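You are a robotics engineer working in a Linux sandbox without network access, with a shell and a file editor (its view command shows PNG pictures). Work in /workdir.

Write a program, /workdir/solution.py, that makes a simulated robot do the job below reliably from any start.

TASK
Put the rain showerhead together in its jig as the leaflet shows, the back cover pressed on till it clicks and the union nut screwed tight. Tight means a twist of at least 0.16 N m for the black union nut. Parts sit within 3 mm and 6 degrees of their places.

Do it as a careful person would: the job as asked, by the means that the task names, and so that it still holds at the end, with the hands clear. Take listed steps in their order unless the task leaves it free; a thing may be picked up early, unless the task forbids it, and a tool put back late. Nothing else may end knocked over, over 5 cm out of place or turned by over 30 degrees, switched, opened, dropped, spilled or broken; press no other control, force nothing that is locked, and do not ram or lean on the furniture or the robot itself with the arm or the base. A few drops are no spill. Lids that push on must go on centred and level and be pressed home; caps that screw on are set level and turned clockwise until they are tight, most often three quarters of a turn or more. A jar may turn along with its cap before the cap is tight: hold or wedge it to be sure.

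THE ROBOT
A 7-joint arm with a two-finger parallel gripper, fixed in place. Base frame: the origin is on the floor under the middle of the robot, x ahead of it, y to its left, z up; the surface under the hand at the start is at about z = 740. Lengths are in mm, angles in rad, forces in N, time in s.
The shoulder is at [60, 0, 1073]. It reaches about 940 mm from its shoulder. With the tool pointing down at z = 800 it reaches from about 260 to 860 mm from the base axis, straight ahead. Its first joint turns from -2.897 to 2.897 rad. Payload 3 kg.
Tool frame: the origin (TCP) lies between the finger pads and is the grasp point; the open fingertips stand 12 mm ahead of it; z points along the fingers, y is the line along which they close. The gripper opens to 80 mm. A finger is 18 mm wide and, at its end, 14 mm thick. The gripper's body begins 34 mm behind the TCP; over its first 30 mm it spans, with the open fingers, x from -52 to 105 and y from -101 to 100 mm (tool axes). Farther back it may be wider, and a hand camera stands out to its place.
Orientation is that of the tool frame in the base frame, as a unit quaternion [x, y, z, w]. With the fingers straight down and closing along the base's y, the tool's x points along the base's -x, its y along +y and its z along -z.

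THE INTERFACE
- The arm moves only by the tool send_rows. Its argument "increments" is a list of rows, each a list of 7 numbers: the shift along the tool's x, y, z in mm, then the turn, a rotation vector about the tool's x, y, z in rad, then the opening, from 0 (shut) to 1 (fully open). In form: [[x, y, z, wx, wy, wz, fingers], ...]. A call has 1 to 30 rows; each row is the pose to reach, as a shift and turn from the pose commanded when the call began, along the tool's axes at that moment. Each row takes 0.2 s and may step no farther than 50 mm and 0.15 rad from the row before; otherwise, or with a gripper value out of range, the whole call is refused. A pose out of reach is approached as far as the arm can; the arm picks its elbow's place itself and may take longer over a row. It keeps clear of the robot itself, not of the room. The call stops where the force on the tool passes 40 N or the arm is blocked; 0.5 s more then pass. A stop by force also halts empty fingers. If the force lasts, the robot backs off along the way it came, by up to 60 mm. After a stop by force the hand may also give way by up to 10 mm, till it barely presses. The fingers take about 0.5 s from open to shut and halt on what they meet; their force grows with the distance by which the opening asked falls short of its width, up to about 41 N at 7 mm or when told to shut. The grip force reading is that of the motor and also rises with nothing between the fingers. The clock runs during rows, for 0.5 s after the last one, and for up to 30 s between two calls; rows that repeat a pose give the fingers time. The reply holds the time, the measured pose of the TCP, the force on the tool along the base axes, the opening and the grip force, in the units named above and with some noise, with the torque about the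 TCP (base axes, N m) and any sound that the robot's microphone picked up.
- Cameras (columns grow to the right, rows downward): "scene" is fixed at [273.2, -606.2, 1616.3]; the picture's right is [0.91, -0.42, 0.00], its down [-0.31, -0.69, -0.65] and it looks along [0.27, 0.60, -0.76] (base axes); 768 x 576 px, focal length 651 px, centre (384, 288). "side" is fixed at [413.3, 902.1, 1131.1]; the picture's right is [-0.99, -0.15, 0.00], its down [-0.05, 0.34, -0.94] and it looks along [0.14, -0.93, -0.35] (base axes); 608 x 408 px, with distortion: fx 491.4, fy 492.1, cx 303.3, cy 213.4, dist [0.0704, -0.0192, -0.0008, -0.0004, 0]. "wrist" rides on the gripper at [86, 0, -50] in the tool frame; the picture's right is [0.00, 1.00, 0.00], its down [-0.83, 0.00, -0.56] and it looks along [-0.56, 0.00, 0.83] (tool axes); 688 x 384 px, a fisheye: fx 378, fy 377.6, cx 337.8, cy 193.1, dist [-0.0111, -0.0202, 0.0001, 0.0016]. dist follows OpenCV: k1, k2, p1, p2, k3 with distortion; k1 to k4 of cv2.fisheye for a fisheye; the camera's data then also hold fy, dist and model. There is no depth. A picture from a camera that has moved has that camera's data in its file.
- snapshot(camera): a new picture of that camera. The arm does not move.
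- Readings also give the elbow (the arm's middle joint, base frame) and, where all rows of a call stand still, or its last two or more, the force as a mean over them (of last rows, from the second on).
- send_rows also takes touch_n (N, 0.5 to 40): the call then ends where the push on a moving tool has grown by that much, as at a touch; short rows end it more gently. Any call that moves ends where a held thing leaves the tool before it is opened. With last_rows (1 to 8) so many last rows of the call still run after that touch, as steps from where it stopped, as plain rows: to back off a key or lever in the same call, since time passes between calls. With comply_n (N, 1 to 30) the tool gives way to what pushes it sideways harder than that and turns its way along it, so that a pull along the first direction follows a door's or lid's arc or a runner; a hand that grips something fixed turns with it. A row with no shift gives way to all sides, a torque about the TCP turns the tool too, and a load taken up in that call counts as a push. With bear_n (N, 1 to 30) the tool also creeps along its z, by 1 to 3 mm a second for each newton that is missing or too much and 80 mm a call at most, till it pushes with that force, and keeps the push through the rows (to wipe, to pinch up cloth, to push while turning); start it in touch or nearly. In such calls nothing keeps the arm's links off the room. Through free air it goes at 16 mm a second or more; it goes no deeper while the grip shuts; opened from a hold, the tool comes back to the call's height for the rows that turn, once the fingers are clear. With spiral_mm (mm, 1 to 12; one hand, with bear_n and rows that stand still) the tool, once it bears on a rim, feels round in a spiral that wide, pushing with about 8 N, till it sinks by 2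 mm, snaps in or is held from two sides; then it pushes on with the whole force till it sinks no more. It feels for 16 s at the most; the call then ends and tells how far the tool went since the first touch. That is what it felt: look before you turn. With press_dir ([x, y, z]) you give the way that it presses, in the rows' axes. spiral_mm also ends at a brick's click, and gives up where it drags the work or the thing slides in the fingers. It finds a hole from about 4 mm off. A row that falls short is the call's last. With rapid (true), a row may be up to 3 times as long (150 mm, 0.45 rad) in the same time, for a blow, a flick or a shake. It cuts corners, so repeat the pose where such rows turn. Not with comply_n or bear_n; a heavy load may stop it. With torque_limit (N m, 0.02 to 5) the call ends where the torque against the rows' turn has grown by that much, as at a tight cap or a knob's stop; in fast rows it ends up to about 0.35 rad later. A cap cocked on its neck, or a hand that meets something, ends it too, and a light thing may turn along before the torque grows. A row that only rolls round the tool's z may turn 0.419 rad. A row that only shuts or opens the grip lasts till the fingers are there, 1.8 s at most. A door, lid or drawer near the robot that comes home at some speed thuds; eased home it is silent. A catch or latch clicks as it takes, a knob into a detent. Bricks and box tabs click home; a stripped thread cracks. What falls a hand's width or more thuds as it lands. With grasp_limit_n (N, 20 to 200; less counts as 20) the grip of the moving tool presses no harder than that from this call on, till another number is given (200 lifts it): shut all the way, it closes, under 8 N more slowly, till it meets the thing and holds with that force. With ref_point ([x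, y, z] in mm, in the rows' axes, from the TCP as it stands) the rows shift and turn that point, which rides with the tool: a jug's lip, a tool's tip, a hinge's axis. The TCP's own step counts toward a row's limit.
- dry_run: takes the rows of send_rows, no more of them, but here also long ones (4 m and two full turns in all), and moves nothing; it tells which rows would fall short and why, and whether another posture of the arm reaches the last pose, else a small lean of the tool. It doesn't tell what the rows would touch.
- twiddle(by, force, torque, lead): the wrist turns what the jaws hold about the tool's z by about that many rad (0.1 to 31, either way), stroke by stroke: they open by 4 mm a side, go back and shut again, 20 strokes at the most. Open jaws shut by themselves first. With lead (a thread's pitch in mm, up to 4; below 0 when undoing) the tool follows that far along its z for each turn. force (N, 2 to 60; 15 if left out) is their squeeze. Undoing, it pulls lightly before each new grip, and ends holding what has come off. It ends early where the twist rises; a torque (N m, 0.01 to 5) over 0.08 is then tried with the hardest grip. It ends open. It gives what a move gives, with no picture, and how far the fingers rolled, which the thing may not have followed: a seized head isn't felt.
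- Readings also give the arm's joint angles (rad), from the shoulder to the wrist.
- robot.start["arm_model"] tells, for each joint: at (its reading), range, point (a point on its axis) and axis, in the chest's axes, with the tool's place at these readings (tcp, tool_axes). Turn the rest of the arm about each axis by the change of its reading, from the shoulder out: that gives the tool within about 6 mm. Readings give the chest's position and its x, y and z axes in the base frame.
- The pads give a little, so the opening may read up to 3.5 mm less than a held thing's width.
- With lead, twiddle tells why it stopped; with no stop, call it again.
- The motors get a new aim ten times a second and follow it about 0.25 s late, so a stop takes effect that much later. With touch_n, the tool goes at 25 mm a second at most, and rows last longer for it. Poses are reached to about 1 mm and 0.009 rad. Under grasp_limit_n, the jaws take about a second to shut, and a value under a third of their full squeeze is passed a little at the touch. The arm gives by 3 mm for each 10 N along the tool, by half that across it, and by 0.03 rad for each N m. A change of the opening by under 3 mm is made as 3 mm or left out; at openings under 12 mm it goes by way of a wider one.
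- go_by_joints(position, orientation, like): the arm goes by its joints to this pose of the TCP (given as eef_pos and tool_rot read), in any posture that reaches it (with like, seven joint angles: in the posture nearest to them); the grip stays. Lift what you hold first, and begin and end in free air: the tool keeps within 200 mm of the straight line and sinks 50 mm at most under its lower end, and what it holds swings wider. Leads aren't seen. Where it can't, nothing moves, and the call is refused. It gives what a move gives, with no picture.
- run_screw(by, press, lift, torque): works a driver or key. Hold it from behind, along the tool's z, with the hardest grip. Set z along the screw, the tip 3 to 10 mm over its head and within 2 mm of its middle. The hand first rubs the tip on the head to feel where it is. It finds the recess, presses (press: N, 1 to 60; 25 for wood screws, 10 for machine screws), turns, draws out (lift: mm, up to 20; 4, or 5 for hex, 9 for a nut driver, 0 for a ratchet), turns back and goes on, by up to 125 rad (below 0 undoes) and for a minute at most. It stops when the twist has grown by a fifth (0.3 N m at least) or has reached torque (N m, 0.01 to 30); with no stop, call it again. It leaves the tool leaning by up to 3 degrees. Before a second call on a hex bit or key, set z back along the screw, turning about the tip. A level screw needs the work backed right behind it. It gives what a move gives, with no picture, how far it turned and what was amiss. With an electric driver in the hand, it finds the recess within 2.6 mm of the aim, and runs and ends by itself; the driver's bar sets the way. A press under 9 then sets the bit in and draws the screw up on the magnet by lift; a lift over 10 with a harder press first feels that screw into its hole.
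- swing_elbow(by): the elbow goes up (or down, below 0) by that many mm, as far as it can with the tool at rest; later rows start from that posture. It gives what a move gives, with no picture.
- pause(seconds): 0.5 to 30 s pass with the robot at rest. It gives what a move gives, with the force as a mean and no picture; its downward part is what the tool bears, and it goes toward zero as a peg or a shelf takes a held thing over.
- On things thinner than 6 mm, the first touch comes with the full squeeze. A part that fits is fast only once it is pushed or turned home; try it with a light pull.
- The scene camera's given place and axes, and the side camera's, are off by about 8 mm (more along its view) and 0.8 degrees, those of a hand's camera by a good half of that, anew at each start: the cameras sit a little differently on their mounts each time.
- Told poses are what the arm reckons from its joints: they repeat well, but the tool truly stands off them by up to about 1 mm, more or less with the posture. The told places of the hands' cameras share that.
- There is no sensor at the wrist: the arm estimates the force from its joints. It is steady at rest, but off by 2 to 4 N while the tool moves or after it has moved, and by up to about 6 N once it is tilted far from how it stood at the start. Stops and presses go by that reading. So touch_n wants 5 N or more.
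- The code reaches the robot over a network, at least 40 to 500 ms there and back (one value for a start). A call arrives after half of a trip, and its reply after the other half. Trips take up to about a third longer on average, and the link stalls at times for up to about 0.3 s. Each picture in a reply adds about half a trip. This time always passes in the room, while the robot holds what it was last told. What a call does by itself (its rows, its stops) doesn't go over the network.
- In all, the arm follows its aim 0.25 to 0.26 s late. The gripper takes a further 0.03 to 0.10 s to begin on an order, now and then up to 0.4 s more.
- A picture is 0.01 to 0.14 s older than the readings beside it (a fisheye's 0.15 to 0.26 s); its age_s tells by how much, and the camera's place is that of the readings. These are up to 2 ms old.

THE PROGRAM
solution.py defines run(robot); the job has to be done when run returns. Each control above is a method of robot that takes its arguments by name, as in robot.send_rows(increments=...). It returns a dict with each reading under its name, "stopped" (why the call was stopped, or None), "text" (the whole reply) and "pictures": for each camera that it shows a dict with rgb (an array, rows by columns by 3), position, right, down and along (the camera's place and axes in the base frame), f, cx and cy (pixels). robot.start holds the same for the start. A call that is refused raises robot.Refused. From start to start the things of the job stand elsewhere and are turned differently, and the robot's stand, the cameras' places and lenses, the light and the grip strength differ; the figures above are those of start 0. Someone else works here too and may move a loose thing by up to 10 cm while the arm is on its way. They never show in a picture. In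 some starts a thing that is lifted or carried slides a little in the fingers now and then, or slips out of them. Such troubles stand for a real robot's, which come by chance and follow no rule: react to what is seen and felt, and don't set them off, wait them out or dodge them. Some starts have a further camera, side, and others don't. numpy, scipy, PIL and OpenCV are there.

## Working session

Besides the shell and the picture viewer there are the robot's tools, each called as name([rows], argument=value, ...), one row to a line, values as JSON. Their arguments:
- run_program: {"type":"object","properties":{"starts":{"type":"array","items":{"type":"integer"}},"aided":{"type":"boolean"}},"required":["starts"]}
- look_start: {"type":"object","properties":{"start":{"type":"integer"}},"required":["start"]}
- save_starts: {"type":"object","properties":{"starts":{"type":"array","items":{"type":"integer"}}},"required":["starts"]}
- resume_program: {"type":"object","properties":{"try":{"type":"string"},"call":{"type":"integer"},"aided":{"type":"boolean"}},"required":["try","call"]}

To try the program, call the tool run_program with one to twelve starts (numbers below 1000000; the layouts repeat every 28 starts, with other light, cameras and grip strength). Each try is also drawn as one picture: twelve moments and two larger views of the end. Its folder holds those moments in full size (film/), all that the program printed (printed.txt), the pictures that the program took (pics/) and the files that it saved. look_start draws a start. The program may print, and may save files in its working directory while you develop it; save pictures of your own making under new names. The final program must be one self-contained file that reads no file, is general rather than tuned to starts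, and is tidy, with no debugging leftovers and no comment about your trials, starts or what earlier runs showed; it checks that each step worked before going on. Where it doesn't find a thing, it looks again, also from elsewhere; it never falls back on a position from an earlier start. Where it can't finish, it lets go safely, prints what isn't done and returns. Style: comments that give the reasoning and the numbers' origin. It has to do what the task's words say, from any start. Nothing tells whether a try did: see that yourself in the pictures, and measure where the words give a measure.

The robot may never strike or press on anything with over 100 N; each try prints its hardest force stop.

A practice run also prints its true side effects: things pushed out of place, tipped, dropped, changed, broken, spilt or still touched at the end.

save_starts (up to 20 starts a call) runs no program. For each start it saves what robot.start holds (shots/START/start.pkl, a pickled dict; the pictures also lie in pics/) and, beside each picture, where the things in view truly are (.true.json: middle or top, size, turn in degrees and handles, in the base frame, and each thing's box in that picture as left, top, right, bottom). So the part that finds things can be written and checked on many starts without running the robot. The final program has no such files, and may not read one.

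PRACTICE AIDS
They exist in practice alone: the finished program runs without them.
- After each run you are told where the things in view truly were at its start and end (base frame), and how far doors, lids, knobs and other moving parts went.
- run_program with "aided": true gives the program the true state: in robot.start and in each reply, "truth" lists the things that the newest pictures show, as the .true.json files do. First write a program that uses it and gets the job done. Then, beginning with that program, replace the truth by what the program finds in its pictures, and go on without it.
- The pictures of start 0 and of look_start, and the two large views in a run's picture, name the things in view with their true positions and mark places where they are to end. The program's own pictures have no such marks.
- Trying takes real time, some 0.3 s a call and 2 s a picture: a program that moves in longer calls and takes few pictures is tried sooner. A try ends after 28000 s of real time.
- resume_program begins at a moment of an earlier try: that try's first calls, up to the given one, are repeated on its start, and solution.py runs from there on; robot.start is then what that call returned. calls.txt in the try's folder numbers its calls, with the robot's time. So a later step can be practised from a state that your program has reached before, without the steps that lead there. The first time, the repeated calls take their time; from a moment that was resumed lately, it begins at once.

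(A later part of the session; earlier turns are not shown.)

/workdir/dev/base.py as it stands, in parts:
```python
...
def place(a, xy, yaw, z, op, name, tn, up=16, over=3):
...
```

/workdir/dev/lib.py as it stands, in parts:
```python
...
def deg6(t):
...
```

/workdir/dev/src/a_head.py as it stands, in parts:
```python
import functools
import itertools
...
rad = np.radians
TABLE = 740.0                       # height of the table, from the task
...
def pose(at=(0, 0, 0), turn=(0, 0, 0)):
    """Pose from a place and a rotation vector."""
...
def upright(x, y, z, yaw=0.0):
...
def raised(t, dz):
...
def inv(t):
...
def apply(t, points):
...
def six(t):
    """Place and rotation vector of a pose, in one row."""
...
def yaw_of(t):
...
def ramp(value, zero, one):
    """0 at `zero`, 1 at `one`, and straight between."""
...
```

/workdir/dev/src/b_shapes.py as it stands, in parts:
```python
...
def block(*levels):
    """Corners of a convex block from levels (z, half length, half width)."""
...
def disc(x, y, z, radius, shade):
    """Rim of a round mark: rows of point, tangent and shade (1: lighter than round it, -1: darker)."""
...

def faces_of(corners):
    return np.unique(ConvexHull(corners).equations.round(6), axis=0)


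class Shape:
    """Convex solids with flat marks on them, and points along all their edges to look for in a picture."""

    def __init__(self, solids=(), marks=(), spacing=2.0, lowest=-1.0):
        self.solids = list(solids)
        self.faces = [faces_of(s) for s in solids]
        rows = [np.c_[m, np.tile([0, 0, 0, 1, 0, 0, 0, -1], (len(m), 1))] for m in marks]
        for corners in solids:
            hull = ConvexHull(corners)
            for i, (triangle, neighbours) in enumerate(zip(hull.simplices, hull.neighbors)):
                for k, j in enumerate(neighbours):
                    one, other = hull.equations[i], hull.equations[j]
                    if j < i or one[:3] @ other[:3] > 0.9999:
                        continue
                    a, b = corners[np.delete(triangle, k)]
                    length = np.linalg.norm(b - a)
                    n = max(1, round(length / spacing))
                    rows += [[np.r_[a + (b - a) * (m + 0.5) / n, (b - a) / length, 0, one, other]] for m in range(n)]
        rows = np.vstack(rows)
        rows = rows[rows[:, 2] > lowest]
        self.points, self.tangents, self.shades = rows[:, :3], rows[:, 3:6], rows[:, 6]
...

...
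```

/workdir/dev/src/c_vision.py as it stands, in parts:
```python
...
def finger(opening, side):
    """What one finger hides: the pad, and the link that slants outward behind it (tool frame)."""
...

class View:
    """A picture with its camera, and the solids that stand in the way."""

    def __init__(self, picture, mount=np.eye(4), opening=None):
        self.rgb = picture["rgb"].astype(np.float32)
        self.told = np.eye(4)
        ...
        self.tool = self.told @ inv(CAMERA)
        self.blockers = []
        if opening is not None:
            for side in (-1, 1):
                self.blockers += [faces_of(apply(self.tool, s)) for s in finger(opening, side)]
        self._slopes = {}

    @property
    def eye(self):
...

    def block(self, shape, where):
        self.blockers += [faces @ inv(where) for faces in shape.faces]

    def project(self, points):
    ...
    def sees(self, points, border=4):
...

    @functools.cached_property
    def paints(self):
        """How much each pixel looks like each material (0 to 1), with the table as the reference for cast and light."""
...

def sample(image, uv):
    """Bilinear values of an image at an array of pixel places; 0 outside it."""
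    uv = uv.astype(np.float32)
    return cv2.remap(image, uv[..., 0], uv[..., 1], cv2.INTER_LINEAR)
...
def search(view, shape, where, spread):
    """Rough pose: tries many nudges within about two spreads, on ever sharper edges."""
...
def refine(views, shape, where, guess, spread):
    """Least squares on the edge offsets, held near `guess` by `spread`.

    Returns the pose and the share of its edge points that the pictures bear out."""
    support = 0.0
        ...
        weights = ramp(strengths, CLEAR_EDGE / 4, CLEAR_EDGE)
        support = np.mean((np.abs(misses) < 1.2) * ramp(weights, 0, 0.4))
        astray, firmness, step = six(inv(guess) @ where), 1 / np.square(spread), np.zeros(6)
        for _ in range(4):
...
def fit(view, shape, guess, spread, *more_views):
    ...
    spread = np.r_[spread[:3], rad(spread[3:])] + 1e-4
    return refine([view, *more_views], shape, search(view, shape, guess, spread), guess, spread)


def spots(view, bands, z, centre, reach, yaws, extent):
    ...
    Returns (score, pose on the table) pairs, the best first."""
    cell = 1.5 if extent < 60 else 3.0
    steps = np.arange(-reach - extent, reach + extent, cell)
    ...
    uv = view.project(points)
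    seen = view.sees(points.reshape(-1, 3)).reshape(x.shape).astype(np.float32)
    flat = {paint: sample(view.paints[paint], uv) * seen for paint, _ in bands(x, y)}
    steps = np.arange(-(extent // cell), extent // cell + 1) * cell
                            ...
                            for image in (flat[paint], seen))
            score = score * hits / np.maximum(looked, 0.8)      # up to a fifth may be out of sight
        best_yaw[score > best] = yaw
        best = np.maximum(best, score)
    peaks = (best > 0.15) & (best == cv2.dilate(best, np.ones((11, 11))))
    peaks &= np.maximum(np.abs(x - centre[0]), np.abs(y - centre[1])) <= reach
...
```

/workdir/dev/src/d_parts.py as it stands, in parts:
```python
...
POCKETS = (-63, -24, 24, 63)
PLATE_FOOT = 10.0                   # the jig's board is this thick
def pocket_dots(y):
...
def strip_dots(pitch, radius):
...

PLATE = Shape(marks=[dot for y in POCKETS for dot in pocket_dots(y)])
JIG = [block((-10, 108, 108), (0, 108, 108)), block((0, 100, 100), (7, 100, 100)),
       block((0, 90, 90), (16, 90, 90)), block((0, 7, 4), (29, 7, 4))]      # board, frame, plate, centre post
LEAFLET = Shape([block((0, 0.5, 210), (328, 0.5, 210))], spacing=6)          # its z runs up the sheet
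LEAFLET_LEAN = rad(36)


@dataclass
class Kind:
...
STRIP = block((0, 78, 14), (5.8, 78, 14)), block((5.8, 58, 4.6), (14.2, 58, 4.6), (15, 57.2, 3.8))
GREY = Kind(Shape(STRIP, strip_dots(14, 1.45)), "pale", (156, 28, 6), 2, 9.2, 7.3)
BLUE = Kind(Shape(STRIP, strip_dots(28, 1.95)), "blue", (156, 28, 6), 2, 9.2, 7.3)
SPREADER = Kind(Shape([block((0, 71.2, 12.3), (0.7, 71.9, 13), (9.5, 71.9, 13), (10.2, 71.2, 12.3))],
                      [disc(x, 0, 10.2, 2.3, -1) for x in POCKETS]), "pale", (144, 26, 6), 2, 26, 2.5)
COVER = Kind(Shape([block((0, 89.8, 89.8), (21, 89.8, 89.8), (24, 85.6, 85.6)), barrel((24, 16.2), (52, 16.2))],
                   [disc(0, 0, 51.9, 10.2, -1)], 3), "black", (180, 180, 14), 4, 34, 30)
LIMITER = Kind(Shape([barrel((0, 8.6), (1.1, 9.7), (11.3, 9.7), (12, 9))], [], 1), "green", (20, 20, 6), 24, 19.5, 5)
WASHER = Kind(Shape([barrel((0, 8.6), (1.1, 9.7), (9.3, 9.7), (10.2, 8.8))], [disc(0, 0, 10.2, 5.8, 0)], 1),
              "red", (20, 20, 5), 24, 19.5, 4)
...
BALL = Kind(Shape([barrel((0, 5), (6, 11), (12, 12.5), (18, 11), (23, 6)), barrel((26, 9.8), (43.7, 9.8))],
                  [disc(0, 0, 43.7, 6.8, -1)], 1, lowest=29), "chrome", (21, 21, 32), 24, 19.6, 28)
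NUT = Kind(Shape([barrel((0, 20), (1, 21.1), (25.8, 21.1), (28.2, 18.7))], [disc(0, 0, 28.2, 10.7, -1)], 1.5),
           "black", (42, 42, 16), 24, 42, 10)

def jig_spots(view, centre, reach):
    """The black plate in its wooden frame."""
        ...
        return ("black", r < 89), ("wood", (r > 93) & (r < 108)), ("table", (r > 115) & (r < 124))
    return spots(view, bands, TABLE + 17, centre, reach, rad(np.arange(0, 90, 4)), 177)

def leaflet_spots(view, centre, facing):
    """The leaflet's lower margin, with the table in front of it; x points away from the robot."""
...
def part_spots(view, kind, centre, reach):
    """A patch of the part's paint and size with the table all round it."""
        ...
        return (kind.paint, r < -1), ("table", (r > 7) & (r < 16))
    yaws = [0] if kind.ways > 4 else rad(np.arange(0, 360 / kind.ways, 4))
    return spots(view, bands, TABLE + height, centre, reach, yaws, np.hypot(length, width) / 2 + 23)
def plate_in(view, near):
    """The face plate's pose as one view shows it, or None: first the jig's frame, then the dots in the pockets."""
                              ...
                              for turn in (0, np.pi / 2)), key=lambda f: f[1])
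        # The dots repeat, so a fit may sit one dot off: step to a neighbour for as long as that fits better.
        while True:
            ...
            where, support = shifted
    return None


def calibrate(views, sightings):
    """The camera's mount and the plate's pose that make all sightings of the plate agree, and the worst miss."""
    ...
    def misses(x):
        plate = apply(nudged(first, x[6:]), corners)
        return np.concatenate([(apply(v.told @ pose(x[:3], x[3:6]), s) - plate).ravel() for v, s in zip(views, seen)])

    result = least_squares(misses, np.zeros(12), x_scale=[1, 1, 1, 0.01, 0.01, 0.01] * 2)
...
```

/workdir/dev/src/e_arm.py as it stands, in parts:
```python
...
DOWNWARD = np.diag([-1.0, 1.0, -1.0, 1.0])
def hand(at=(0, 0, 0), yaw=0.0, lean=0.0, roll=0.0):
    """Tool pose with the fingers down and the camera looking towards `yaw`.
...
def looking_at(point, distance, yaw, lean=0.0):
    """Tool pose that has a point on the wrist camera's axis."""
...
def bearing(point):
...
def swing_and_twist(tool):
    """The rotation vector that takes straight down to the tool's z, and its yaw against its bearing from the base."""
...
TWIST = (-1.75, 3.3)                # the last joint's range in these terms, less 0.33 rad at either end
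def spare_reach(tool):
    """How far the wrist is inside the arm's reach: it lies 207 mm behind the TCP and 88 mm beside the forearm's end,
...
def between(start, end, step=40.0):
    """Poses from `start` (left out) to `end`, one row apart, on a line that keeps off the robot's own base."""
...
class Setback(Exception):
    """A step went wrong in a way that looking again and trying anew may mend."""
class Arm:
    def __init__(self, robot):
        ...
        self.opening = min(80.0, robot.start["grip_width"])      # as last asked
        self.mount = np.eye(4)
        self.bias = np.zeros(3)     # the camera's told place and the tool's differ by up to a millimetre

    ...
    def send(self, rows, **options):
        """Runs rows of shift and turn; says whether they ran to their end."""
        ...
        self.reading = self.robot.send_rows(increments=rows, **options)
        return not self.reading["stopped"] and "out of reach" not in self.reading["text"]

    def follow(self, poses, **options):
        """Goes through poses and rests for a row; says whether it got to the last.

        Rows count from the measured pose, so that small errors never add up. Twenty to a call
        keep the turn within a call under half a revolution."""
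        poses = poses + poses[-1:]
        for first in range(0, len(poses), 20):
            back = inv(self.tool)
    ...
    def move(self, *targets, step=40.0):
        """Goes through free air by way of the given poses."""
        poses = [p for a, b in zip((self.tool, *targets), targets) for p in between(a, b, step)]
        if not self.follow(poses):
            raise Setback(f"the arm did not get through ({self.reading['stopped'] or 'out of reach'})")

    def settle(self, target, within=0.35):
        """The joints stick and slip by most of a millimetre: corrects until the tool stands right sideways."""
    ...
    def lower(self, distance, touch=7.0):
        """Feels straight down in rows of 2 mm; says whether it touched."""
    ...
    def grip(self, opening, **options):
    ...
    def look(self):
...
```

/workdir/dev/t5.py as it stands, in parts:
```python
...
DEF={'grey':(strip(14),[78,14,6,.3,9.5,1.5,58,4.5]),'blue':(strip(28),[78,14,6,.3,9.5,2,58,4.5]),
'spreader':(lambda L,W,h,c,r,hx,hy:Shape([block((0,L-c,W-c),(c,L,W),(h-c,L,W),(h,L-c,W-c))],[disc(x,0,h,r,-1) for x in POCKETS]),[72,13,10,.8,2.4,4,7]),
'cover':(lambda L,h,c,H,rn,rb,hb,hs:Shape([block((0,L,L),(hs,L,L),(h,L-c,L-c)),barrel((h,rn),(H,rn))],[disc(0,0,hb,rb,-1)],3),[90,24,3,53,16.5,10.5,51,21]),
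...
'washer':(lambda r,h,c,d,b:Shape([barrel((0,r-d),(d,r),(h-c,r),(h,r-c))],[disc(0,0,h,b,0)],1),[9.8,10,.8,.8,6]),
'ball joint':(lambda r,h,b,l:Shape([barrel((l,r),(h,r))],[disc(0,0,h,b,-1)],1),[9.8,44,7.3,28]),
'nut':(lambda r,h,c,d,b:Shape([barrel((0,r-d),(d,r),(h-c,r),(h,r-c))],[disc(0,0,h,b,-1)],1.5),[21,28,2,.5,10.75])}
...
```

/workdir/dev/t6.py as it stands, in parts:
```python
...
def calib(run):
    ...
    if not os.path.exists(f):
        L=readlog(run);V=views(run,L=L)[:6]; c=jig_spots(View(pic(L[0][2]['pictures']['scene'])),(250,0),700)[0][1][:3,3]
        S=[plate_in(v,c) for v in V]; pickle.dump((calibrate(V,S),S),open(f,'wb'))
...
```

View /workdir/dev/b.png

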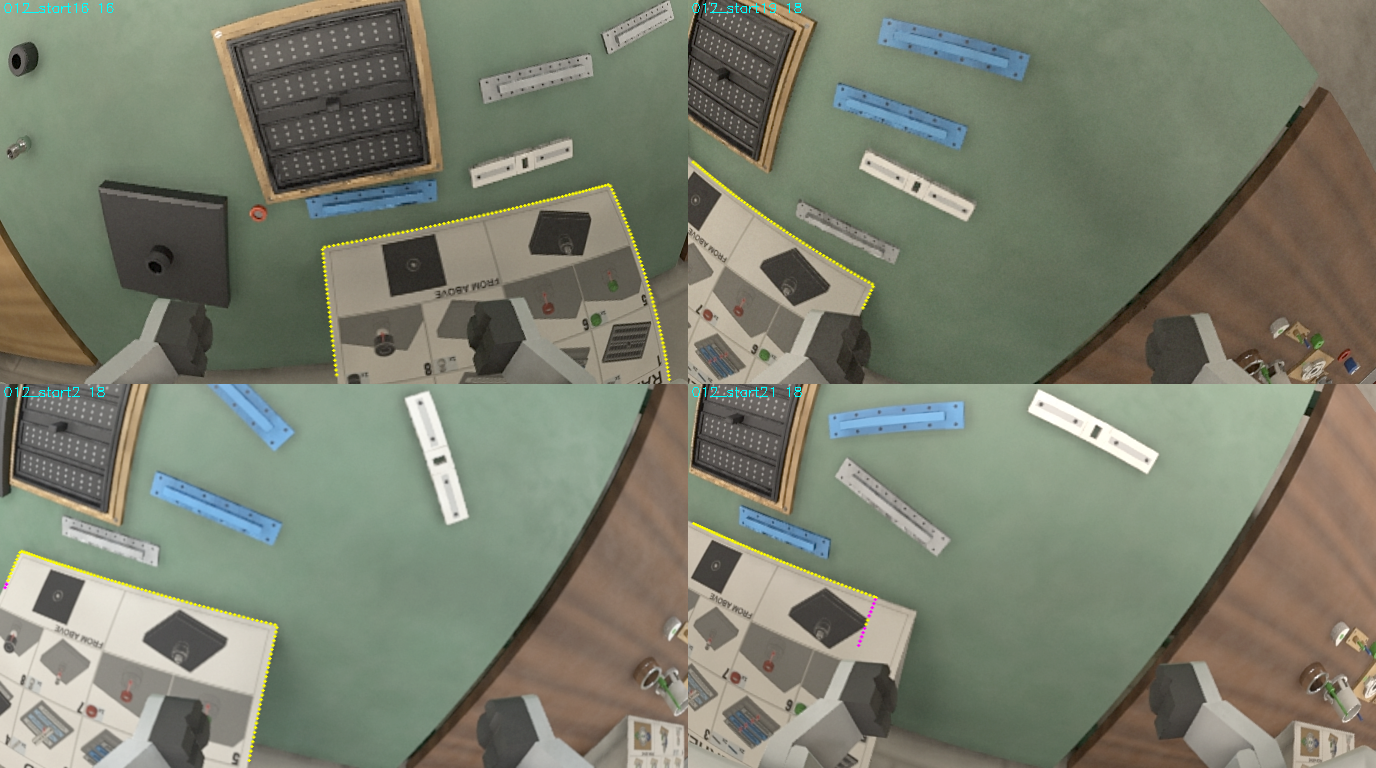

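```bash
cd /workdir; python - <<'E'
s=open('dev/src/b_shapes.py').read()
s=s.replace('''    def __init__(self, solids=(), marks=(), spacing=2.0, lowest=-1.0):
        self.solids = list(solids)
''','''    def __init__(self, solids=(), marks=(), spacing=2.0, lowest=-1.0, repeats=()):
        self.solids, self.marks = list(solids), list(marks)
        self.repeats = [pose(sign * np.array(shift)) for shift in repeats for sign in (-1, 1)]
''').replace('''    """Convex solids with flat marks on them, and points along all their edges to look for in a picture."""
''','''    """Convex solids with flat marks on them, and points along all their edges to look for in a picture.

    Edges under `lowest` are left out; `repeats` are the shifts by which the marks repeat."""
''')
s=s.replace('''def faces_of(''','''def moved(where, mark):
    return np.c_[apply(where, mark[:, :3]), mark[:, 3:6] @ where[:3, :3].T, mark[:, 6]]


def faces_of(''')
open('dev/src/b_shapes.py','w').write(s)

s=open('dev/src/c_vision.py').read()
s=s.replace('''        self.blockers = []
        if opening is not None:
            for side in (-1, 1):
                self.blockers += [faces_of(apply(self.tool, s)) for s in finger(opening, side)]
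        self._slopes = {}
''','''        self.blockers = []
        self.free = np.ones(self.rgb.shape[:2], np.float32)     # 0 where something known fills the picture
        self._slopes = {}
        if opening is not None:
            self.block([s for side in (-1, 1) for s in finger(opening, side)], self.tool)
''').replace('''    def block(self, shape, where):
        self.blockers += [faces @ inv(where) for faces in shape.faces]
''','''    def block(self, solids, where):
        """Notes solids whose place is known: they hide edges, and are not taken for anything else."""
        for corners in solids:
            corners = apply(where, corners)
            self.blockers.append(faces_of(corners))
            # Straight edges bend in a fisheye, so points between the corners are drawn too.
            ends = corners[ConvexHull(corners).simplices]
            points = np.vstack([ends[:, 0] + f * (ends[:, k] - ends[:, 0]) for k in (1, 2) for f in np.linspace(0, 1, 5)])
            hull = cv2.convexHull(np.round(self.project(points)).astype(np.int32))
            cv2.fillConvexPoly(self.free, hull, 0)
            cv2.polylines(self.free, [hull], True, 0, 7)

    def past(self, things):
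        """The same view with further (solids, pose) pairs blocked."""
        view = copy.copy(self)
        view.blockers, view.free = list(self.blockers), self.free.copy()
        for solids, where in things:
            view.block(solids, where)
        return view
''')
s=s.replace('''        self._slopes = {}
        if opening''','''        self._slopes = {}
        self.paints = paints_of(self.rgb)
        if opening''')
a=s.index('\n    @functools.cached_property'); b=s.index('\n\ndef sample(')
body=s[a:b]; s=s[:a]+s[b:]
body='\n'.join(l[4:] for l in body.split('\n')[2:]).replace('def paints(self)','def paints_of(rgb)').replace('self.rgb','rgb')
s=s.replace('class View:',body+'\n\nclass View:')
s=s.replace('''    Returns the pose and the share of its edge points that the pictures bear out."""''','''    Returns the pose and its support: the share of edge points that the pictures bear out, outline and marks
    counting half each."""''')
s=s.replace('''        support = np.mean((np.abs(misses) < 1.2) * ramp(weights, 0, 0.4))
''','''        borne = (np.abs(misses) < 1.2) * ramp(weights, 0, 0.4)
        marked = np.concatenate([edges.shades != 0 for edges in seen])
        support = np.mean([borne[group].mean() for group in (marked, ~marked) if group.sum() >= 6])
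''')
s=s.replace('''    return refine([view, *more_views], shape, search(view, shape, guess, spread), guess, spread)
''','''    views = [view, *more_views]
    best = refine(views, shape, search(view, shape, guess, spread), guess, spread)
    # Where marks repeat, a fit may sit one mark off: step to a neighbour for as long as that fits better.
    while shape.repeats and best[1] > 0.3:
        shifted = max((refine(views, shape, best[0] @ step, best[0] @ step, spread) for step in shape.repeats),
                      key=lambda f: f[1])
        if shifted[1] < best[1] + 0.02:
            break
        best = shifted
    return best
''')
s=s.replace("cell = 1.5 if extent < 60 else 3.0","cell = 2.0 if extent < 60 else 4.0")
s=s.replace('''    seen = view.sees(points.reshape(-1, 3)).reshape(x.shape).astype(np.float32)
''','''    seen = sample(view.free, uv)
''').replace('''            score = score * hits / np.maximum(looked, 0.8)      # up to a fifth may be out of sight
''','''            # A fifth of the thing may be out of sight, and half of the table round it.
            score = score * hits / np.maximum(looked, 0.5 if paint == "table" else 0.8)
''').replace("np.ones((11, 11))","np.ones((9, 9))")
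open('dev/src/c_vision.py','w').write(s)
s=open('dev/src/a_head.py').read().replace('import functools','import copy')
open('dev/src/a_head.py','w').write(s)

s=open('dev/src/d_parts.py').read()
s=s.replace("PLATE = Shape(marks=[dot for y in POCKETS for dot in pocket_dots(y)])","PLATE = Shape(marks=[dot for y in POCKETS for dot in pocket_dots(y)], repeats=[(14, 0, 0), (0, 8, 0)])")
s=s.replace('''LEAFLET = Shape([block((0, 0.5, 210), (328, 0.5, 210))], spacing=6)          # its z runs up the sheet
LEAFLET_LEAN = rad(36)
''','''# The leaflet is a sheet of 420 by 300 mm that leans back by 30 degrees; x points away from the reader.
SHEET = apply(pose((0, 0, 3), (0, rad(30), 0)), block((0, 0.5, 210), (300, 0.5, 210)))
LEAFLET = Shape([SHEET], spacing=6)
LEAFLET_STAND = np.vstack([SHEET, block((0, 95, 210)) + (95, 0, 0)])
''')
s=s.replace("Shape(STRIP, strip_dots(14, 1.45))","Shape(STRIP, strip_dots(14, 1.45), repeats=[(14, 0, 0)])")
s=s.replace("[disc(0, 0, 28.2, 10.7, -1)], 1.5),\n           \"black\", (42, 42, 16), 24, 42, 10)","[disc(0, 0, 28.2, 10.7, 0)], 1.5),\n           \"black\", (42, 42, 16), 24, 42, 13)")
s=s.replace("rad(np.arange(0, 90, 4)), 177","rad(np.arange(0, 90, 3)), 177").replace("360 / kind.ways, 4","360 / kind.ways, 6")
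a=s.index('        # The dots repeat, so'); b=s.index('    return None\n\n\ndef calibrate')
s=s[:a]+'''        if support > 0.8:
            return where
'''+s[b:]
s=s.replace('''        return np.concatenate([(apply(v.told @ pose(x[:3], x[3:6]), s) - plate).ravel() for v, s in zip(views, seen)])
''','''        sighted = [apply(v.told @ pose(x[:3], x[3:6]), s) for v, s in zip(views, seen)]
        # The views tell the plate's height only to about 1 mm, so the table's height has a say in it.
        return np.r_[(sighted - plate).ravel(), plate[:, 2].mean() - (TABLE + PLATE_FOOT + 4)]
''')
open('dev/src/d_parts.py','w').write(s)

s=open('dev/src/e_arm.py').read()
s=s.replace('''        poses = [p for a, b in zip((self.tool, *targets), targets) for p in between(a, b, step)]
        if not self.follow(poses):
''','''        # The arm lags and would cut the corners, so it rests for a row at each.
        poses = [p for a, b in zip((self.tool, *targets), targets) for p in between(a, b, step) + [b]]
        if not self.follow(poses):
''').replace('''        """Goes through poses and rests for a row; says whether it got to the last.
''','''        """Goes through poses; says whether it got to the last.
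''').replace('''        poses = poses + poses[-1:]
''','')
s=s.replace('''        return not self.reading["stopped"] and''','''        self.heard += str(self.reading.get("heard", ""))
        return not self.reading["stopped"] and''').replace('''        self.mount = np.eye(4)
        self.bias''','''        self.heard = ""
        self.mount = np.eye(4)
        self.bias''')
open('dev/src/e_arm.py','w').write(s)
E
cat > dev/src/f_plan.py <<'E'


# ---------------------------------------------------------------- room for the hand

def lattice(xs, ys, zs):
    """Points at most 9 mm apart on the faces of a box."""
    axes = [np.linspace(a, b, 1 + int(np.ceil((b - a) / 9))) for a, b in (xs, ys, zs)]
    points = np.stack(np.meshgrid(*axes), -1).reshape(-1, 3)
    return points[((points == points.min(0)) | (points == points.max(0))).any(1)]


# The hand behind the fingers (tool frame): its body, the wrist camera on its bracket, and a box at the rear.
BODY = np.vstack([lattice((-22, 22), (-101, 101), (-34, -34)), lattice((-32, 32), (-101, 101), (-60, -60)),
                  lattice((-32, 32), (-101, 101), (-100, -100)), lattice((76, 112), (-18, 18), (-84, -50)),
                  lattice((32, 76), (-18, 18), (-66, -66)), lattice((-55, -32), (-36, 36), (-84, -48))])


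def finger_points(opening):
    y = opening / 2
    one = np.vstack([lattice((-9, 9), (y, y + 14.5), (-12, 12)), lattice((-10, 10), (y + 32, y + 32), (-26, -26))])
    return np.vstack([one, one * (1, -1, 1)])


class Room:
    """Convex obstacles, given as (solids, pose) pairs."""

    def __init__(self, things):
        solids = [apply(where, corners) for group, where in things for corners in group]
        self.solids = [(faces_of(s), s.min(0) - 30, s.max(0) + 30) for s in solids]

    def clearance(self, points):
        """The least distance of the points from the obstacles, up to 30 mm; below 0 inside one."""
        least = 30.0
        for faces, low, high in self.solids:
            near = points[((points > low) & (points < high)).all(1)]
            if len(near):
                least = min(least, (near @ faces[:, :3].T + faces[:, 3]).max(1).min())
        return least


def grips(kind, alongs):
    """Ways to hold a part, as (cost, tool pose in the part's frame), the plainest first.

    Leaning gains reach. Rolling also takes the hand's long body away from the leaflet, but only a strip's
    rib is thin enough to turn into such a grip. The cover's neck is round, so the hand may turn about it."""
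    rolls = (0, 5, -5, 10, -10, 14, -14, 18, -18) if kind in (GREY, BLUE) else (0,)
    turns = (0, 15, -15, 30, -30, 45) if kind is COVER else (0,)
    leans = (0, 6, -6, 12, -12, 18, -18, 24, -24, 30, -30, -36)
    found = []
    for lean, roll, turn, (rank, along) in itertools.product(leans, rolls, turns, enumerate(alongs)):
        tool = hand((along, 0, 0), rad(turn), rad(lean), rad(roll))
        # The lowest corner of the pads is to be at the height of the tips.
        tool[2, 3] = kind.tips - apply(tool, block((12, 9, kind.width / 2 + 3)))[:, 2].min()
        found.append((abs(lean) / 10 + abs(roll) / 3 + abs(turn) / 60 + 0.3 * rank, tool))
    return sorted(found, key=lambda f: f[0])


def strain(tool):
    """What a pose costs the arm: no end if it is out of reach or the last joint would be at its stop."""
    twist = swing_and_twist(tool)[1]
    if spare_reach(tool) < 6 or not TWIST[0] < twist < TWIST[1]:
        return np.inf
    return ramp(spare_reach(tool), 20, 6) + 0.1 * abs(twist - 0.4)


def crowding(clearance):
    """What it costs to come near something: nothing from 12 mm on, and steeply more under 3 mm."""
    return 2 * ramp(clearance, 12, 3) + 3 * max(0, 3 - clearance)


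def alike(kind, where):
    return [where @ upright(0, 0, 0, 2 * np.pi * k / kind.ways) for k in range(kind.ways)]
E
cat > dev/src/g_job.py <<'E'


# ---------------------------------------------------------------- the job

@dataclass(eq=False)
class Part:
    name: str
    kind: Kind
    seat: tuple             # x, y, z and yaw of its place in the plate's frame
    aim: float              # it first meets something this far over where it is let go
    where: np.ndarray = None
    seated: np.ndarray = None       # its measured pose in the plate's frame, once it is in


NECK_TOP = 64.5             # over the plate's foot, with the cover on
PITCH = 2.0                 # of the nut's thread


class Job:
    def __init__(self, robot):
        self.robot, self.arm = robot, Arm(robot)
        self.plate = self.leaflet = None
        self.held = self.grasp = None       # the part in the hand, and the tool's pose in its frame
        # The leaflet's order: grey, blue, blue, grey side by side, the spreader across them, the cover,
        # and then the small parts into and onto its neck.
        self.strips = [Part(f"{'grey' if kind is GREY else 'blue'} strip {n + 1}", kind, (0, y, 4, 0), 4)
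                       for n, (kind, y) in enumerate(zip((GREY, BLUE, BLUE, GREY), POCKETS))]
        self.spreader = Part("spreader", SPREADER, (0, 0, 19, np.pi / 2), 10)
        self.cover = Part("back cover", COVER, (0, 0, 11.8, 0), 5)
        self.limiter = Part("flow limiter", LIMITER, (0, 0, 36, 0), 5)
        self.washer = Part("strainer washer", WASHER, (0, 0, 48, 0), 4)
        self.ball = Part("ball joint", BALL, (0, 0, 58, 0), 7)
        self.nut = Part("union nut", NUT, (0, 0, 61, 0), 16)
        self.parts = [*self.strips, self.spreader, self.cover, self.limiter, self.washer, self.ball, self.nut]

    # ------------------------------------------------------------ what stands where

    def things(self, *without, jig=True):
        """(solids, pose) of all that is known to stand on the table."""
        found = [(p.kind.shape.solids, p.where if p.seated is None else self.plate @ p.seated)
                 for p in self.parts if p.where is not None and p is not self.held and p not in without]
        if self.leaflet is not None:
            found.append(([LEAFLET_STAND], self.leaflet))
        return found + [(JIG, self.plate)] * (jig and self.plate is not None)

    def seat(self, part):
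        return self.plate @ upright(*part.seat)

    def travel(self, target):
        """Up, across and down, at the least height at which the hand and its load clear everything by 15 mm."""
        start, room = self.arm.tool, Room(self.things())
        points = np.vstack([BODY, finger_points(self.arm.opening)])
        if self.held:
            points = np.vstack([points, apply(inv(self.grasp), np.vstack(
                [*self.held.kind.shape.solids, self.held.kind.shape.points[::4]]))])
        lowest = max(start[2, 3], target[2, 3])
        for z in np.arange(lowest, max(lowest, 1050) + 1, 8):
            over = raised(start, z - start[2, 3]), raised(target, z - target[2, 3])
            swept = (apply(p, points) for p in [over[0], *between(*over, 15)])
            if all(min(room.clearance(s), s[:, 2].min() - TABLE) > 15 for s in swept):
                break
        self.arm.move(*over, target)

    def look_from(self, tool):
        self.travel(tool)
        return self.arm.look()

    # ------------------------------------------------------------ finding things

    def jig_views(self):
        """Pictures in which to look for the jig: from the fixed cameras, then from the hand where it stands."""
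        for camera in ("scene", "side"):
            if camera in self.robot.start["pictures"]:
                yield View(self.robot.snapshot(camera=camera)["pictures"][camera])
        here = self.arm.tool[:3, 3]
        for turn in (0, -60, 60):
            self.arm.move(hand((*here[:2], 1080), bearing(here) + rad(turn)))
            yield self.arm.look()

    def find_plate(self):
        """Finds the face plate, and from six sides how the wrist camera truly sits."""
        self.arm.grip(80)
        for view in self.jig_views():
            for score, jig in jig_spots(view, (250, 0), 700)[:1]:
                if score > 0.3 and self.measure_plate(jig[:3, 3] + (0, 0, 14)):
                    return
        raise Setback("the jig was not found")

    def measure_plate(self, centre):
        views, sightings = [], []
        # Turns show the camera's offset from the tool's axis, leans its height.
        for turn, lean, distance in ((0, -25, 290), (-80, 0, 230), (0, 0, 230), (80, 0, 230), (165, 0, 230), (165, -30, 230)):
            self.arm.move(looking_at(centre, distance, bearing(centre) + rad(turn), rad(lean)))
            view = self.arm.look()
            sighting = plate_in(view, centre)
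            if sighting is not None:
                views.append(view)
                sightings.append(sighting)
                centre = sightings[0][:3, 3]
        if len(views) < 4:
            return False
        mount, plate, miss = calibrate(views, sightings)
        if miss > 2.5:
            return False
        self.arm.mount, self.plate = mount, upright(*plate[:3, 3], yaw_of(plate))
        return True

    def survey(self, height=1070, shift=0):
        """Six overlapping pictures of the table on both sides of the jig."""
        views = []
        self.arm.grip(80)
        for radius, turn, lean in ((640, 0, -5), (640, 32, -5), (420, 45, -15), (420, 0, -15), (420, -45, -15), (640, -32, -5)):
            b = bearing(self.plate[:2, 3]) + rad(turn + shift)
            views.append(self.look_from(hand((radius * np.cos(b), radius * np.sin(b), height), b, rad(lean))))
        return views

    def find_leaflet(self, views):
        behind = 1.3 * self.plate[:2, 3]
        found = [(score, view, where) for view in views for score, where in leaflet_spots(view, behind, bearing(behind))[:1]]
        found.sort(key=lambda f: -f[0])
        fits = [fit(view, LEAFLET, where, (4, 20, 1, 0, 0.5, 1.5), *[v for v in views if v is not view])
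                for score, view, where in found[:3] if score > 0.5]
        if fits:
            self.leaflet = max(fits, key=lambda f: f[1])[0]

    def find(self, part, views, centre=None, reach=400):
        """Looks for a part on the table, where nothing else is known to stand; says whether it is there."""
        kind, found = part.kind, []
        for view in views:
            view = view.past(self.things(part))
            ahead = apply(view.told, (0, 0, view.eye[2] - TABLE))
            found += [(score, view, where) for score, where in
                      part_spots(view, kind, ahead if centre is None else centre, reach)[:4]]
        found.sort(key=lambda f: -f[0])
        fits = [(score, *fit(view, kind.shape, where, (3, 3, 0.5, 0, 0, 2 * (kind.ways <= 4))))
                for score, view, where in found[:10] if score > 0.4]
        if fits:
            score, where, support = max(fits, key=lambda f: f[0] * f[2])
            if score * support > 0.4:
                part.where = upright(*where[:2, 3], TABLE, yaw_of(where))
                return True
        return False

    def find_all(self):
        """Surveys until every loose part is found. The plainest go first, and are then not taken for others."""
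        order = (COVER, BLUE, GREY, SPREADER, NUT, LIMITER, WASHER, BALL)
        for height, shift in ((1070, 0), (1000, 14), (1000, -14)):
            missing = sorted((p for p in self.parts if p.where is None), key=lambda p: order.index(p.kind))
            if missing:
                views = self.survey(height, shift)
                if self.leaflet is None:
                    self.find_leaflet(views)
                for part in missing:
                    self.find(part, views)

    def follow_up(self, part, view):
        """Measures a loose part anew in a close picture, also if it has been moved; says whether it is there."""
        kind = part.kind
        view = view.past(self.things(part))
        where, support = fit(view, kind.shape, part.where, (3, 3, 0.4, 0, 0, 2 * (kind.ways <= 4)))
        if support < 0.6:
            return self.find(part, [view], part.where[:2, 3], 140)
        part.where = where
        return True

    def measure_head(self, view):
        """The plate lies loose in its jig, so it is measured anew by whatever shows on it."""
        if self.cover.seated is not None:
            shape, offset, others = COVER.shape, self.cover.seated, []
        else:
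            marks = [m for s in self.strips for m in (
                pocket_dots(s.seat[1]) if s.seated is None else [moved(s.seated, m) for m in s.kind.shape.marks])]
            shape, offset, others = Shape(marks=marks), np.eye(4), self.things(*self.strips, jig=False)
        if self.held:
            others = others + [(self.held.kind.shape.solids, view.tool @ inv(self.grasp))]
        where, support = fit(view.past(others), shape, self.plate @ offset, (0.8, 0.8, 0.6, 0.2, 0.2, 0.4))
        if support > 0.5:
            plate = where @ inv(offset)
            self.plate = upright(*plate[:3, 3], yaw_of(plate))
        return support > 0.5

    # ------------------------------------------------------------ taking a part

    def plan(self, part):
        """The cheapest grip that suits both where the part lies and where it goes.

        Returns the part's pose, turned as the grip needs it, and the tool's pose in that frame."""
        kind = part.kind
        # The inner strips pass the centre post, so they are held beside their middle.
        alongs = {GREY: (0, -22, 22, -44, 44), BLUE: (-22, 22, -44, 44), SPREADER: (0, -42, 42)}.get(kind, (0,))
        everything, others = Room(self.things()), Room(self.things(part))
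        fingers = finger_points(self.opening_for(part))
        best = np.inf, None, None
        for cost, grasp in grips(kind, alongs):
            if cost >= best[0]:
                break
            cost += self.best_goal(part, grasp)[0]
            for where in alike(kind, part.where):
                tool = where @ grasp
                if cost + strain(tool) < best[0]:
                    body = apply(tool, BODY)
                    room = min(everything.clearance(body), body[:, 2].min() - TABLE, others.clearance(apply(tool, fingers)))
                    best = min(best, (cost + strain(tool) + crowding(room), where, grasp), key=lambda b: b[0])
        if best[1] is None:
            raise Setback(f"the {part.name} is out of reach")
        return best[1:]

    def best_goal(self, part, grasp):
        """Of the turns in which the part may sit, the one that suits the arm with this grip: (cost, turn)."""
        room, seat = Room(self.things(part)), self.let_go_at(part)
        options = sorted(((strain(goal @ grasp), goal) for goal in alike(part.kind, seat)), key=lambda o: o[0])[:4]
        cost, goal = min(((cost + crowding(room.clearance(apply(goal @ grasp, BODY))), goal) for cost, goal in options),
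                         key=lambda o: o[0])
        return cost, inv(seat) @ goal

    def let_go_at(self, part):
        """The limiter and the washer are let go in the neck's mouth, since the fingers do not fit into it."""
        if part in (self.limiter, self.washer):
            return self.plate @ upright(0, 0, NECK_TOP + 0.7 - part.kind.tips)
        return self.seat(part)

    @staticmethod
    def opening_for(part):
        return part.kind.width + 13

    def take(self, part):
        arm, kind = self.arm, part.kind
        for _ in range(6):
            if part.where is None:
                self.find_all()
            if part.where is None:
                raise Setback(f"the {part.name} was not found")
            part.where, grasp = self.plan(part)
            arm.opening = self.opening_for(part)
            # One look from well above and one from close by; if it has been moved, the grip is planned anew.
            for height in (95, 35):
                before = part.where
                tool = raised(part.where @ grasp, height)
                if not self.follow_up(part, self.look_from(tool)):
                    wide = looking_at(before[:3, 3], 330, bearing(before[:2, 3]))
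                    if not self.find(part, [self.look_from(wide)], before[:2, 3], 200):
                        part.where = None
                    break
                part.where = min(alike(kind, part.where), key=lambda w: np.abs(six(inv(before) @ w)[3:]).max())
                if np.linalg.norm(part.where[:2, 3] - before[:2, 3]) > 8 or abs(yaw_of(inv(before) @ part.where)) > rad(8):
                    break
            else:
                break
        else:
            raise Setback(f"the {part.name} does not stay in place")
        tool = part.where @ grasp
        arm.settle(raised(tool, 14), 0.6)
        if arm.lower(arm.tool[2, 3] - tool[2, 3]):
            if arm.tool[2, 3] > tool[2, 3] + 2.5:
                arm.move(raised(tool, 35))
                raise Setback(f"the hand met something on the way down to the {part.name}")
            arm.move(raised(arm.tool, 0.8))
        # The rubber washer would squash under a full grip, so it is pinched by 3 mm only.
        arm.grip(kind.width - 3 if kind is WASHER else 0)
        grasp = inv(part.where) @ arm.tool
        # The fingers have centred the part between them and turned it square to them.
        square = rotation_to(grasp[:3, 1], kind)
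        self.held, self.grasp = part, squared(grasp, kind)
        self.check_grip(arm.look())

    def check_grip(self, view):
        """Measures how the part sits in the hand."""
        part = self.held
        kind = part.kind
        if abs(self.arm.width - kind.width) > 4.5:
            raise Setback(f"the {part.name} is not in the hand")
        spread = (0.5, 0.3, 0.4, 0.3, 0.7, 0) if kind.ways > 4 else (1.5, 1.5 if kind is COVER else 0.5, 1, 1, 1, 1)
        where, support = fit(view, kind.shape, view.tool @ inv(self.grasp), spread)
        if support < 0.45:
            raise Setback(f"the {part.name} does not show where it should in the hand")
        self.grasp = inv(where) @ view.tool

    # ------------------------------------------------------------ putting it in

    def put(self, part):
        arm, kind = self.arm, part.kind
        turn = self.best_goal(part, self.grasp)[1]
        hover = 54 if part is self.nut else 28
        arm.heard = ""
        for attempt, offset in enumerate(((0, 0), (0, 0), (0.9, 0), (-0.9, 0), (0, 0.8), (0, -0.8), (1.8, 0), (-1.8, 0))):
            tool = raised(self.let_go_at(part) @ turn @ self.grasp, hover)
            if attempt:
                arm.move(raised(arm.tool, tool[2, 3] - arm.tool[2, 3]))
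            else:
                self.travel(tool)
            view = arm.look()
            self.check_grip(view)
            if part is not self.cover:
                self.measure_head(view)
            tool = self.let_go_at(part) @ turn @ pose((*offset, 0)) @ self.grasp
            arm.settle(raised(tool, part.aim + 2.5))
            arm.lower(part.aim + 2.5 + (0 if part in (self.limiter, self.washer) else 3))
            if arm.tool[2, 3] - tool[2, 3] < 1.6:
                break
        else:
            raise Setback(f"the {part.name} does not go in")
        # Beside the outer pockets the plate's rim leaves the fingers 2 mm each.
        arm.grip(kind.width + (3.5 if part in self.strips else 8))
        part.where, self.held = arm.tool @ inv(self.grasp), None
        arm.move(raised(arm.tool, 60))

    def inspect(self, part):
        """Looks whether the part sits in its place."""
        seat = min(alike(part.kind, self.seat(part)), key=lambda w: np.abs(six(inv(part.where) @ w)[3:]).max())
        yaw = swing_and_twist(self.arm.tool)[1] + bearing(seat[:2, 3])
        inside = part in (self.limiter, self.washer)
        view = self.look_from(looking_at(apply(self.plate, (0, 0, part.seat[2] + 10)), 150 if inside else 190, yaw, rad(-30) * inside))
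        self.measure_head(view.past([(part.kind.shape.solids, seat)]))
        seat = min(alike(part.kind, self.seat(part)), key=lambda w: np.abs(six(inv(part.where) @ w)[3:]).max())
        where, support = fit(view, part.kind.shape, seat, (1, 1, 1, 1, 1, part.kind.ways <= 4))
        part.seated = inv(self.plate) @ where

    def press_cover(self):
        """Presses beside the neck with both fingertips, 4 N more at a time, until the cover clicks."""
        arm = self.arm
        top = self.plate @ self.cover.seated @ pose((0, 0, 24))
        tool = hand(top[:3, 3] + (0, 0, 12), bearing(top[:2, 3]))
        arm.opening = 44
        self.travel(raised(tool, 35))
        arm.settle(raised(tool, 5), 0.8)
        arm.lower(9)
        pushed = 0
        while "snap" not in arm.heard and pushed < 24:
            pushed += 2
            if not arm.send([(0, 0, 1, 0, 0, 0), (0, 0, 2, 0, 0, 0), (0, 0, 2, 0, 0, 0)]):
                break
        arm.send([(0, 0, -pushed - 10, 0, 0, 0)] * 2)
        if "snap" not in arm.heard:
            raise Setback("the back cover did not click")

    def tighten_nut(self):
        arm = self.arm
        foot, turned = self.nut.seat[2], 0.0
        for _ in range(9):
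            axis = apply(self.plate, (0, 0, foot - PITCH * turned / (2 * np.pi) + 21))
            tool = hand(axis, bearing(axis) + TWIST[1])
            arm.opening = 54
            if turned:
                arm.move(tool)
            else:
                self.travel(raised(tool, 35))
            arm.settle(tool)
            arm.grip(0)
            step = 0.2 if turned < 2 * np.pi * 3 else 0.08
            angles = np.arange(1, int((TWIST[1] - TWIST[0]) / step) + 1) * step
            before = swing_and_twist(arm.tool)[1]
            whole = arm.follow([tool @ pose((0, 0, PITCH * a / (2 * np.pi)), (0, 0, a)) for a in angles], torque_limit=0.35)
            turned += before - swing_and_twist(arm.tool)[1]
            arm.grip(54)
            if not whole and turned > 2 * np.pi * 3.5:
                break
        arm.move(raised(arm.tool, 70))

    def run(self):
        self.find_plate()
        self.find_all()
        self.strips.sort(key=lambda s: -np.hypot(*s.where[:2, 3]))
        for part in [*self.strips, *self.parts[4:]]:
            self.take(part)
            self.put(part)
            self.inspect(part)
            if part is self.cover:
                self.press_cover()
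                self.inspect(part)
        self.tighten_nut()
        self.inspect(self.nut)


def squared(grasp, kind):
    """The grip once the fingers have centred the part between them and turned it square to their pads."""
    across = grasp[:3, 1] * (1, 1, 0) if kind.ways > 2 else np.array([0, np.sign(grasp[1, 1]), 0])
    across = across / np.linalg.norm(across)
    tips = apply(grasp, (0, 0, 9))
    grasp = pose(tips, np.cross(grasp[:3, 1], across)) @ pose(-tips) @ grasp
    return pose(-across * (grasp[:3, 3] @ across)) @ grasp


def run(robot):
    Job(robot).run()
E
sed -i '/square = rotation_to/d' dev/src/g_job.py
sed -i 's/^@dataclass$/@dataclass(eq=False)/' dev/src/d_parts.py
cat > dev/wrap.py <<'E'


# ======== development only: records every call so that a try can be replayed offline
import pickle as _pk, time as _t, traceback as _tb, sys as _sys
_DEV = None
def _note(*a):
    print(*a, file=_DEV, flush=True)
def _d6(t):
    s = six(t); return '[' + ' '.join(f'{v:.1f}' for v in np.r_[s[:3], np.degrees(s[3:])]) + ']'
class _Log:
    def __init__(s, robot):
        s.r = robot; s.start = robot.start; s.Refused = robot.Refused; s.n = 0; s.truth = []
        s.f = None if getattr(robot, 'replay', False) else open('log.pkl', 'wb')
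        s.put('start', {}, robot.start)
    def put(s, name, kw, r):
        if r.get('truth') and name != 'send_rows': s.truth = r['truth']
        if s.f is None: return
        r2 = dict(r)
        if r.get('pictures'):
            r2['pictures'] = {c: {k: v for k, v in p.items() if k != 'rgb'} for c, p in r['pictures'].items()}
        _pk.dump((name, kw, r2), s.f); s.f.flush()
    def __getattr__(s, name):
        def call(**kw):
            r = getattr(s.r, name)(**kw); s.n += 1; s.put(name, kw, r)
            if name == 'send_rows':
                f = _sys._getframe(2); who = []
                while f and len(who) < 4:
                    if f.f_code.co_name not in ('follow', 'w', '<listcomp>'): who.append(f.f_code.co_name)
                    f = f.f_back
                opt = {k: v for k, v in kw.items() if k != 'increments'}
                _note(f"   {s.n} t={r['time']:.0f} {'<'.join(who[:3])} n={len(kw['increments'])} {opt or ''} p={r['eef_pos']} F={r['ft_force']} Mz={r['moment'][2]} w={r['grip_width']}/{r['grip_force']}",
                      r.get('heard', ''), ('STOP ' + r['stopped'][:90]) if r['stopped'] else '', 'OUT OF REACH' * ('out of reach' in r['text']))
            return r
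        return call
_fit = fit
_FITS = []
def fit(view, shape, guess, spread, *more):
    w, s = _fit(view, shape, guess, spread, *more)
    who = _sys._getframe(1).f_code.co_name
    _FITS.append((LOG.n, who, view, shape, guess, w, s))
    if not getattr(LOG.r, 'replay', False): del _FITS[:]
    if who not in ('<genexpr>', '<listcomp>', 'find', 'plate_in'):
        t = ''
        if LOG.truth and who != 'measure_head':
            c = apply(w, (0, 0, max(q[:, 2].max() for q in shape.solids) / 2)) if shape.solids else w[:3, 3]
            b = min(LOG.truth, key=lambda u: np.linalg.norm(u['centre'] - c))
            t = f"est {c.round(1).tolist()} true {b['name'].split()[0]} {b['centre']} {b['yaw']} {b['tilt']} {b['foot_top_z']}"
        _note(f'  {LOG.n} FIT {who} s={s:.2f} d={_d6(inv(guess) @ w)} {t}')
    return w, s
def _wrap(name):
    f = getattr(Job, name)
    def w(self, *a, **k):
        _note(f'{LOG.n} {name}', *[p.name for p in a if isinstance(p, Part)])
        try: r = f(self, *a, **k)
        except Setback as e:
            _note(f'{LOG.n} SETBACK in {name}: {e}'); raise
        if name == 'plan': _note('   plan: part', _d6(r[0]), 'grasp', _d6(r[1] @ DOWNWARD), 'twist %.2f reach %.0f' % (swing_and_twist(r[0] @ r[1])[1], spare_reach(r[0] @ r[1])))
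        if name == 'find': _note('   ->', r, a[0].where is not None and _d6(a[0].where))
        if name == 'inspect' and a[0].seated is not None: _note('   seated', _d6(a[0].seated))
        if name == 'find_plate': _note('   mount', _d6(self.arm.mount), 'plate', _d6(self.plate))
        return r
    setattr(Job, name, w)
for _n in ('find_plate', 'find_all', 'find', 'plan', 'take', 'put', 'inspect', 'press_cover', 'tighten_nut', 'recover', 'put_back', 'stand_up'):
    if hasattr(Job, _n): _wrap(_n)
_run = run
def run(robot):
    global LOG, _DEV
    _DEV = open('dev.txt', 'w')
    LOG = _Log(robot)
    try: _run(LOG)
    except Exception:
        _note(_tb.format_exc()); print(_tb.format_exc().splitlines()[-1])
E
cat > dev/t7.py <<'E'
exec(open('/workdir/dev/t6.py').read().split("if __name__")[0])
class Fake: start={'grip_width':80}
for run in sorted(glob.glob('runs/012_*'))[int(sys.argv[1]):int(sys.argv[2])]:
    run=run[5:]; m,plate,e=calib(run); V=views(run,m)[6:]
    T=list({tuple(t['centre']):t for v in V for t in v.truth}.values())
    j=Job(Fake); j.plate=upright(*plate[:3,3],yaw_of(plate)); j.survey=lambda *a:V
    t0=time.time(); j.find_all(); print(run,round(time.time()-t0),'leaflet',deg6(j.leaflet))
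    for p in j.parts:
        if p.where is None: print('  MISSING',p.name); continue
        t=min(T,key=lambda t:np.hypot(*(p.where[:2,3]-t['centre'][:2]))); d=np.hypot(*(p.where[:2,3]-t['centre'][:2]))
        t0=time.time()
        try: w,g=j.plan(p); tool=w@g; s=f'grasp {deg6(g@DOWNWARD).round()} reach {spare_reach(tool):.0f} body {Room(j.things()).clearance(apply(tool,BODY)):.1f} fing {Room(j.things(p)).clearance(apply(tool,finger_points(j.opening_for(p)))):.1f}'
        except Setback as e: s=str(e)
        if d>5 or np.abs(deg6(g@DOWNWARD)[3:]).max()>1 or 'reach' not in s[:60] or t['name'].split()[0] not in p.name+' white'*(p.kind is SPREADER)+' shower'*(p.kind is COVER)+' green'*(p.kind is LIMITER)+' red'*(p.kind is WASHER)+' chrome'*(p.kind is BALL)+' black'*(p.kind is NUT):
            print(f'  {p.name}: {t["name"].split()[0]} {d:.1f}',s,round(time.time()-t0,1))
        p.seated=upright(*p.seat)
E
(python dev/t7.py 0 4 > dev/o1.txt 2>&1 & python dev/t7.py 4 8 > dev/o2.txt 2>&1; wait); cat dev/o1.txt dev/o2.txt
```

```text
012_start16 40 leaflet [827.79   8.71 739.5    0.    -0.24   0.47]
  blue strip 3: blue 1.1 grasp [-44.   0.  21.  14.   0.   0.] reach 128 body 2.4 fing 0.1 4.3
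  spreader: white 3.0 grasp [-42.   0.  16.   0. -12.   0.] reach 92 body 0.0 fing 30.0 0.4
  back cover: shower 0.6 grasp [  0.   0.  44.   0. -18.   0.] reach 29 body 17.7 fing 30.0 0.3
012_start19 41 leaflet [546.81 693.74 741.13   0.25  -0.65  41.31]
  grey strip 1: grey 5.8 grasp [ 0.  0. 19.  0.  0.  0.] reach 157 body 28.1 fing 30.0 0.1
  grey strip 4: grey 1.4 grasp [  0.   0.  21. -14.   0.   0.] reach 13 body 10.2 fing 30.0 2.2
  ball joint: chrome 20.6 grasp [ 0.  0. 40.  0.  0.  0.] reach 29 body 29.0 fing 11.8 0.0
012_start2 54 leaflet [835.69  28.9  741.82   0.01  -0.22   6.08]
  MISSING grey strip 4
  flow limiter: green 2.4 grasp [  0.   0.  19.   0. -18.   0.] reach 15 body 19.5 fing 30.0 0.1
012_start21 39 leaflet [825.56   4.49 741.4    0.    -0.19   2.66]
  blue strip 3: blue 1.0 grasp [-44.   0.  21.  18.   0.   0.] reach 140 body 4.7 fing 18.7 3.8
  back cover: shower 1.7 grasp [  0.   0.  45.  -4. -30. -15.] reach 18 body 15.7 fing 30.0 0.6
012_start23 40 leaflet [587.7  596.69 741.39  -0.     0.01  55.3 ]
  grey strip 4: grey 6.2 grasp [-44.   0.  23.  10. -24.   2.] reach 6 body 30.0 fing 30.0 3.5
  back cover: shower 1.3 grasp [  0.   0.  44.   2. -18.  15.] reach 17 body 17.7 fing 30.0 0.4
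012_start25 39 leaflet [ 593.84 -603.7   740.92   -0.13   -0.31  -46.9 ]
  grey strip 4: white 6.1 grasp [ 0.  0. 19.  0.  0.  0.] reach 55 body 30.0 fing 30.0 0.1
  spreader: grey 6.0 grasp [-42.   0.  16.   0. -12.   0.] reach 36 body -16.3 fing 20.0 0.4
  back cover: shower 0.8 grasp [ 0.  0. 43.  0. -6.  0.] reach 16 body 22.4 fing 30.0 0.1
012_start26 38 leaflet [866.97  64.93 741.15  -0.    -0.27   0.11]
  blue strip 2: blue 1.9 grasp [-44.   0.  22. -14. -12.  -1.] reach 10 body 29.9 fing 30.0 2.8
012_start6 37 leaflet [861.01 201.13 740.26  -0.     0.08   0.04]
  grey strip 4: grey 1.5 grasp [-44.   0.  22.  -5. -12.  -1.] reach 13 body 10.0 fing 30.0 1.6
```

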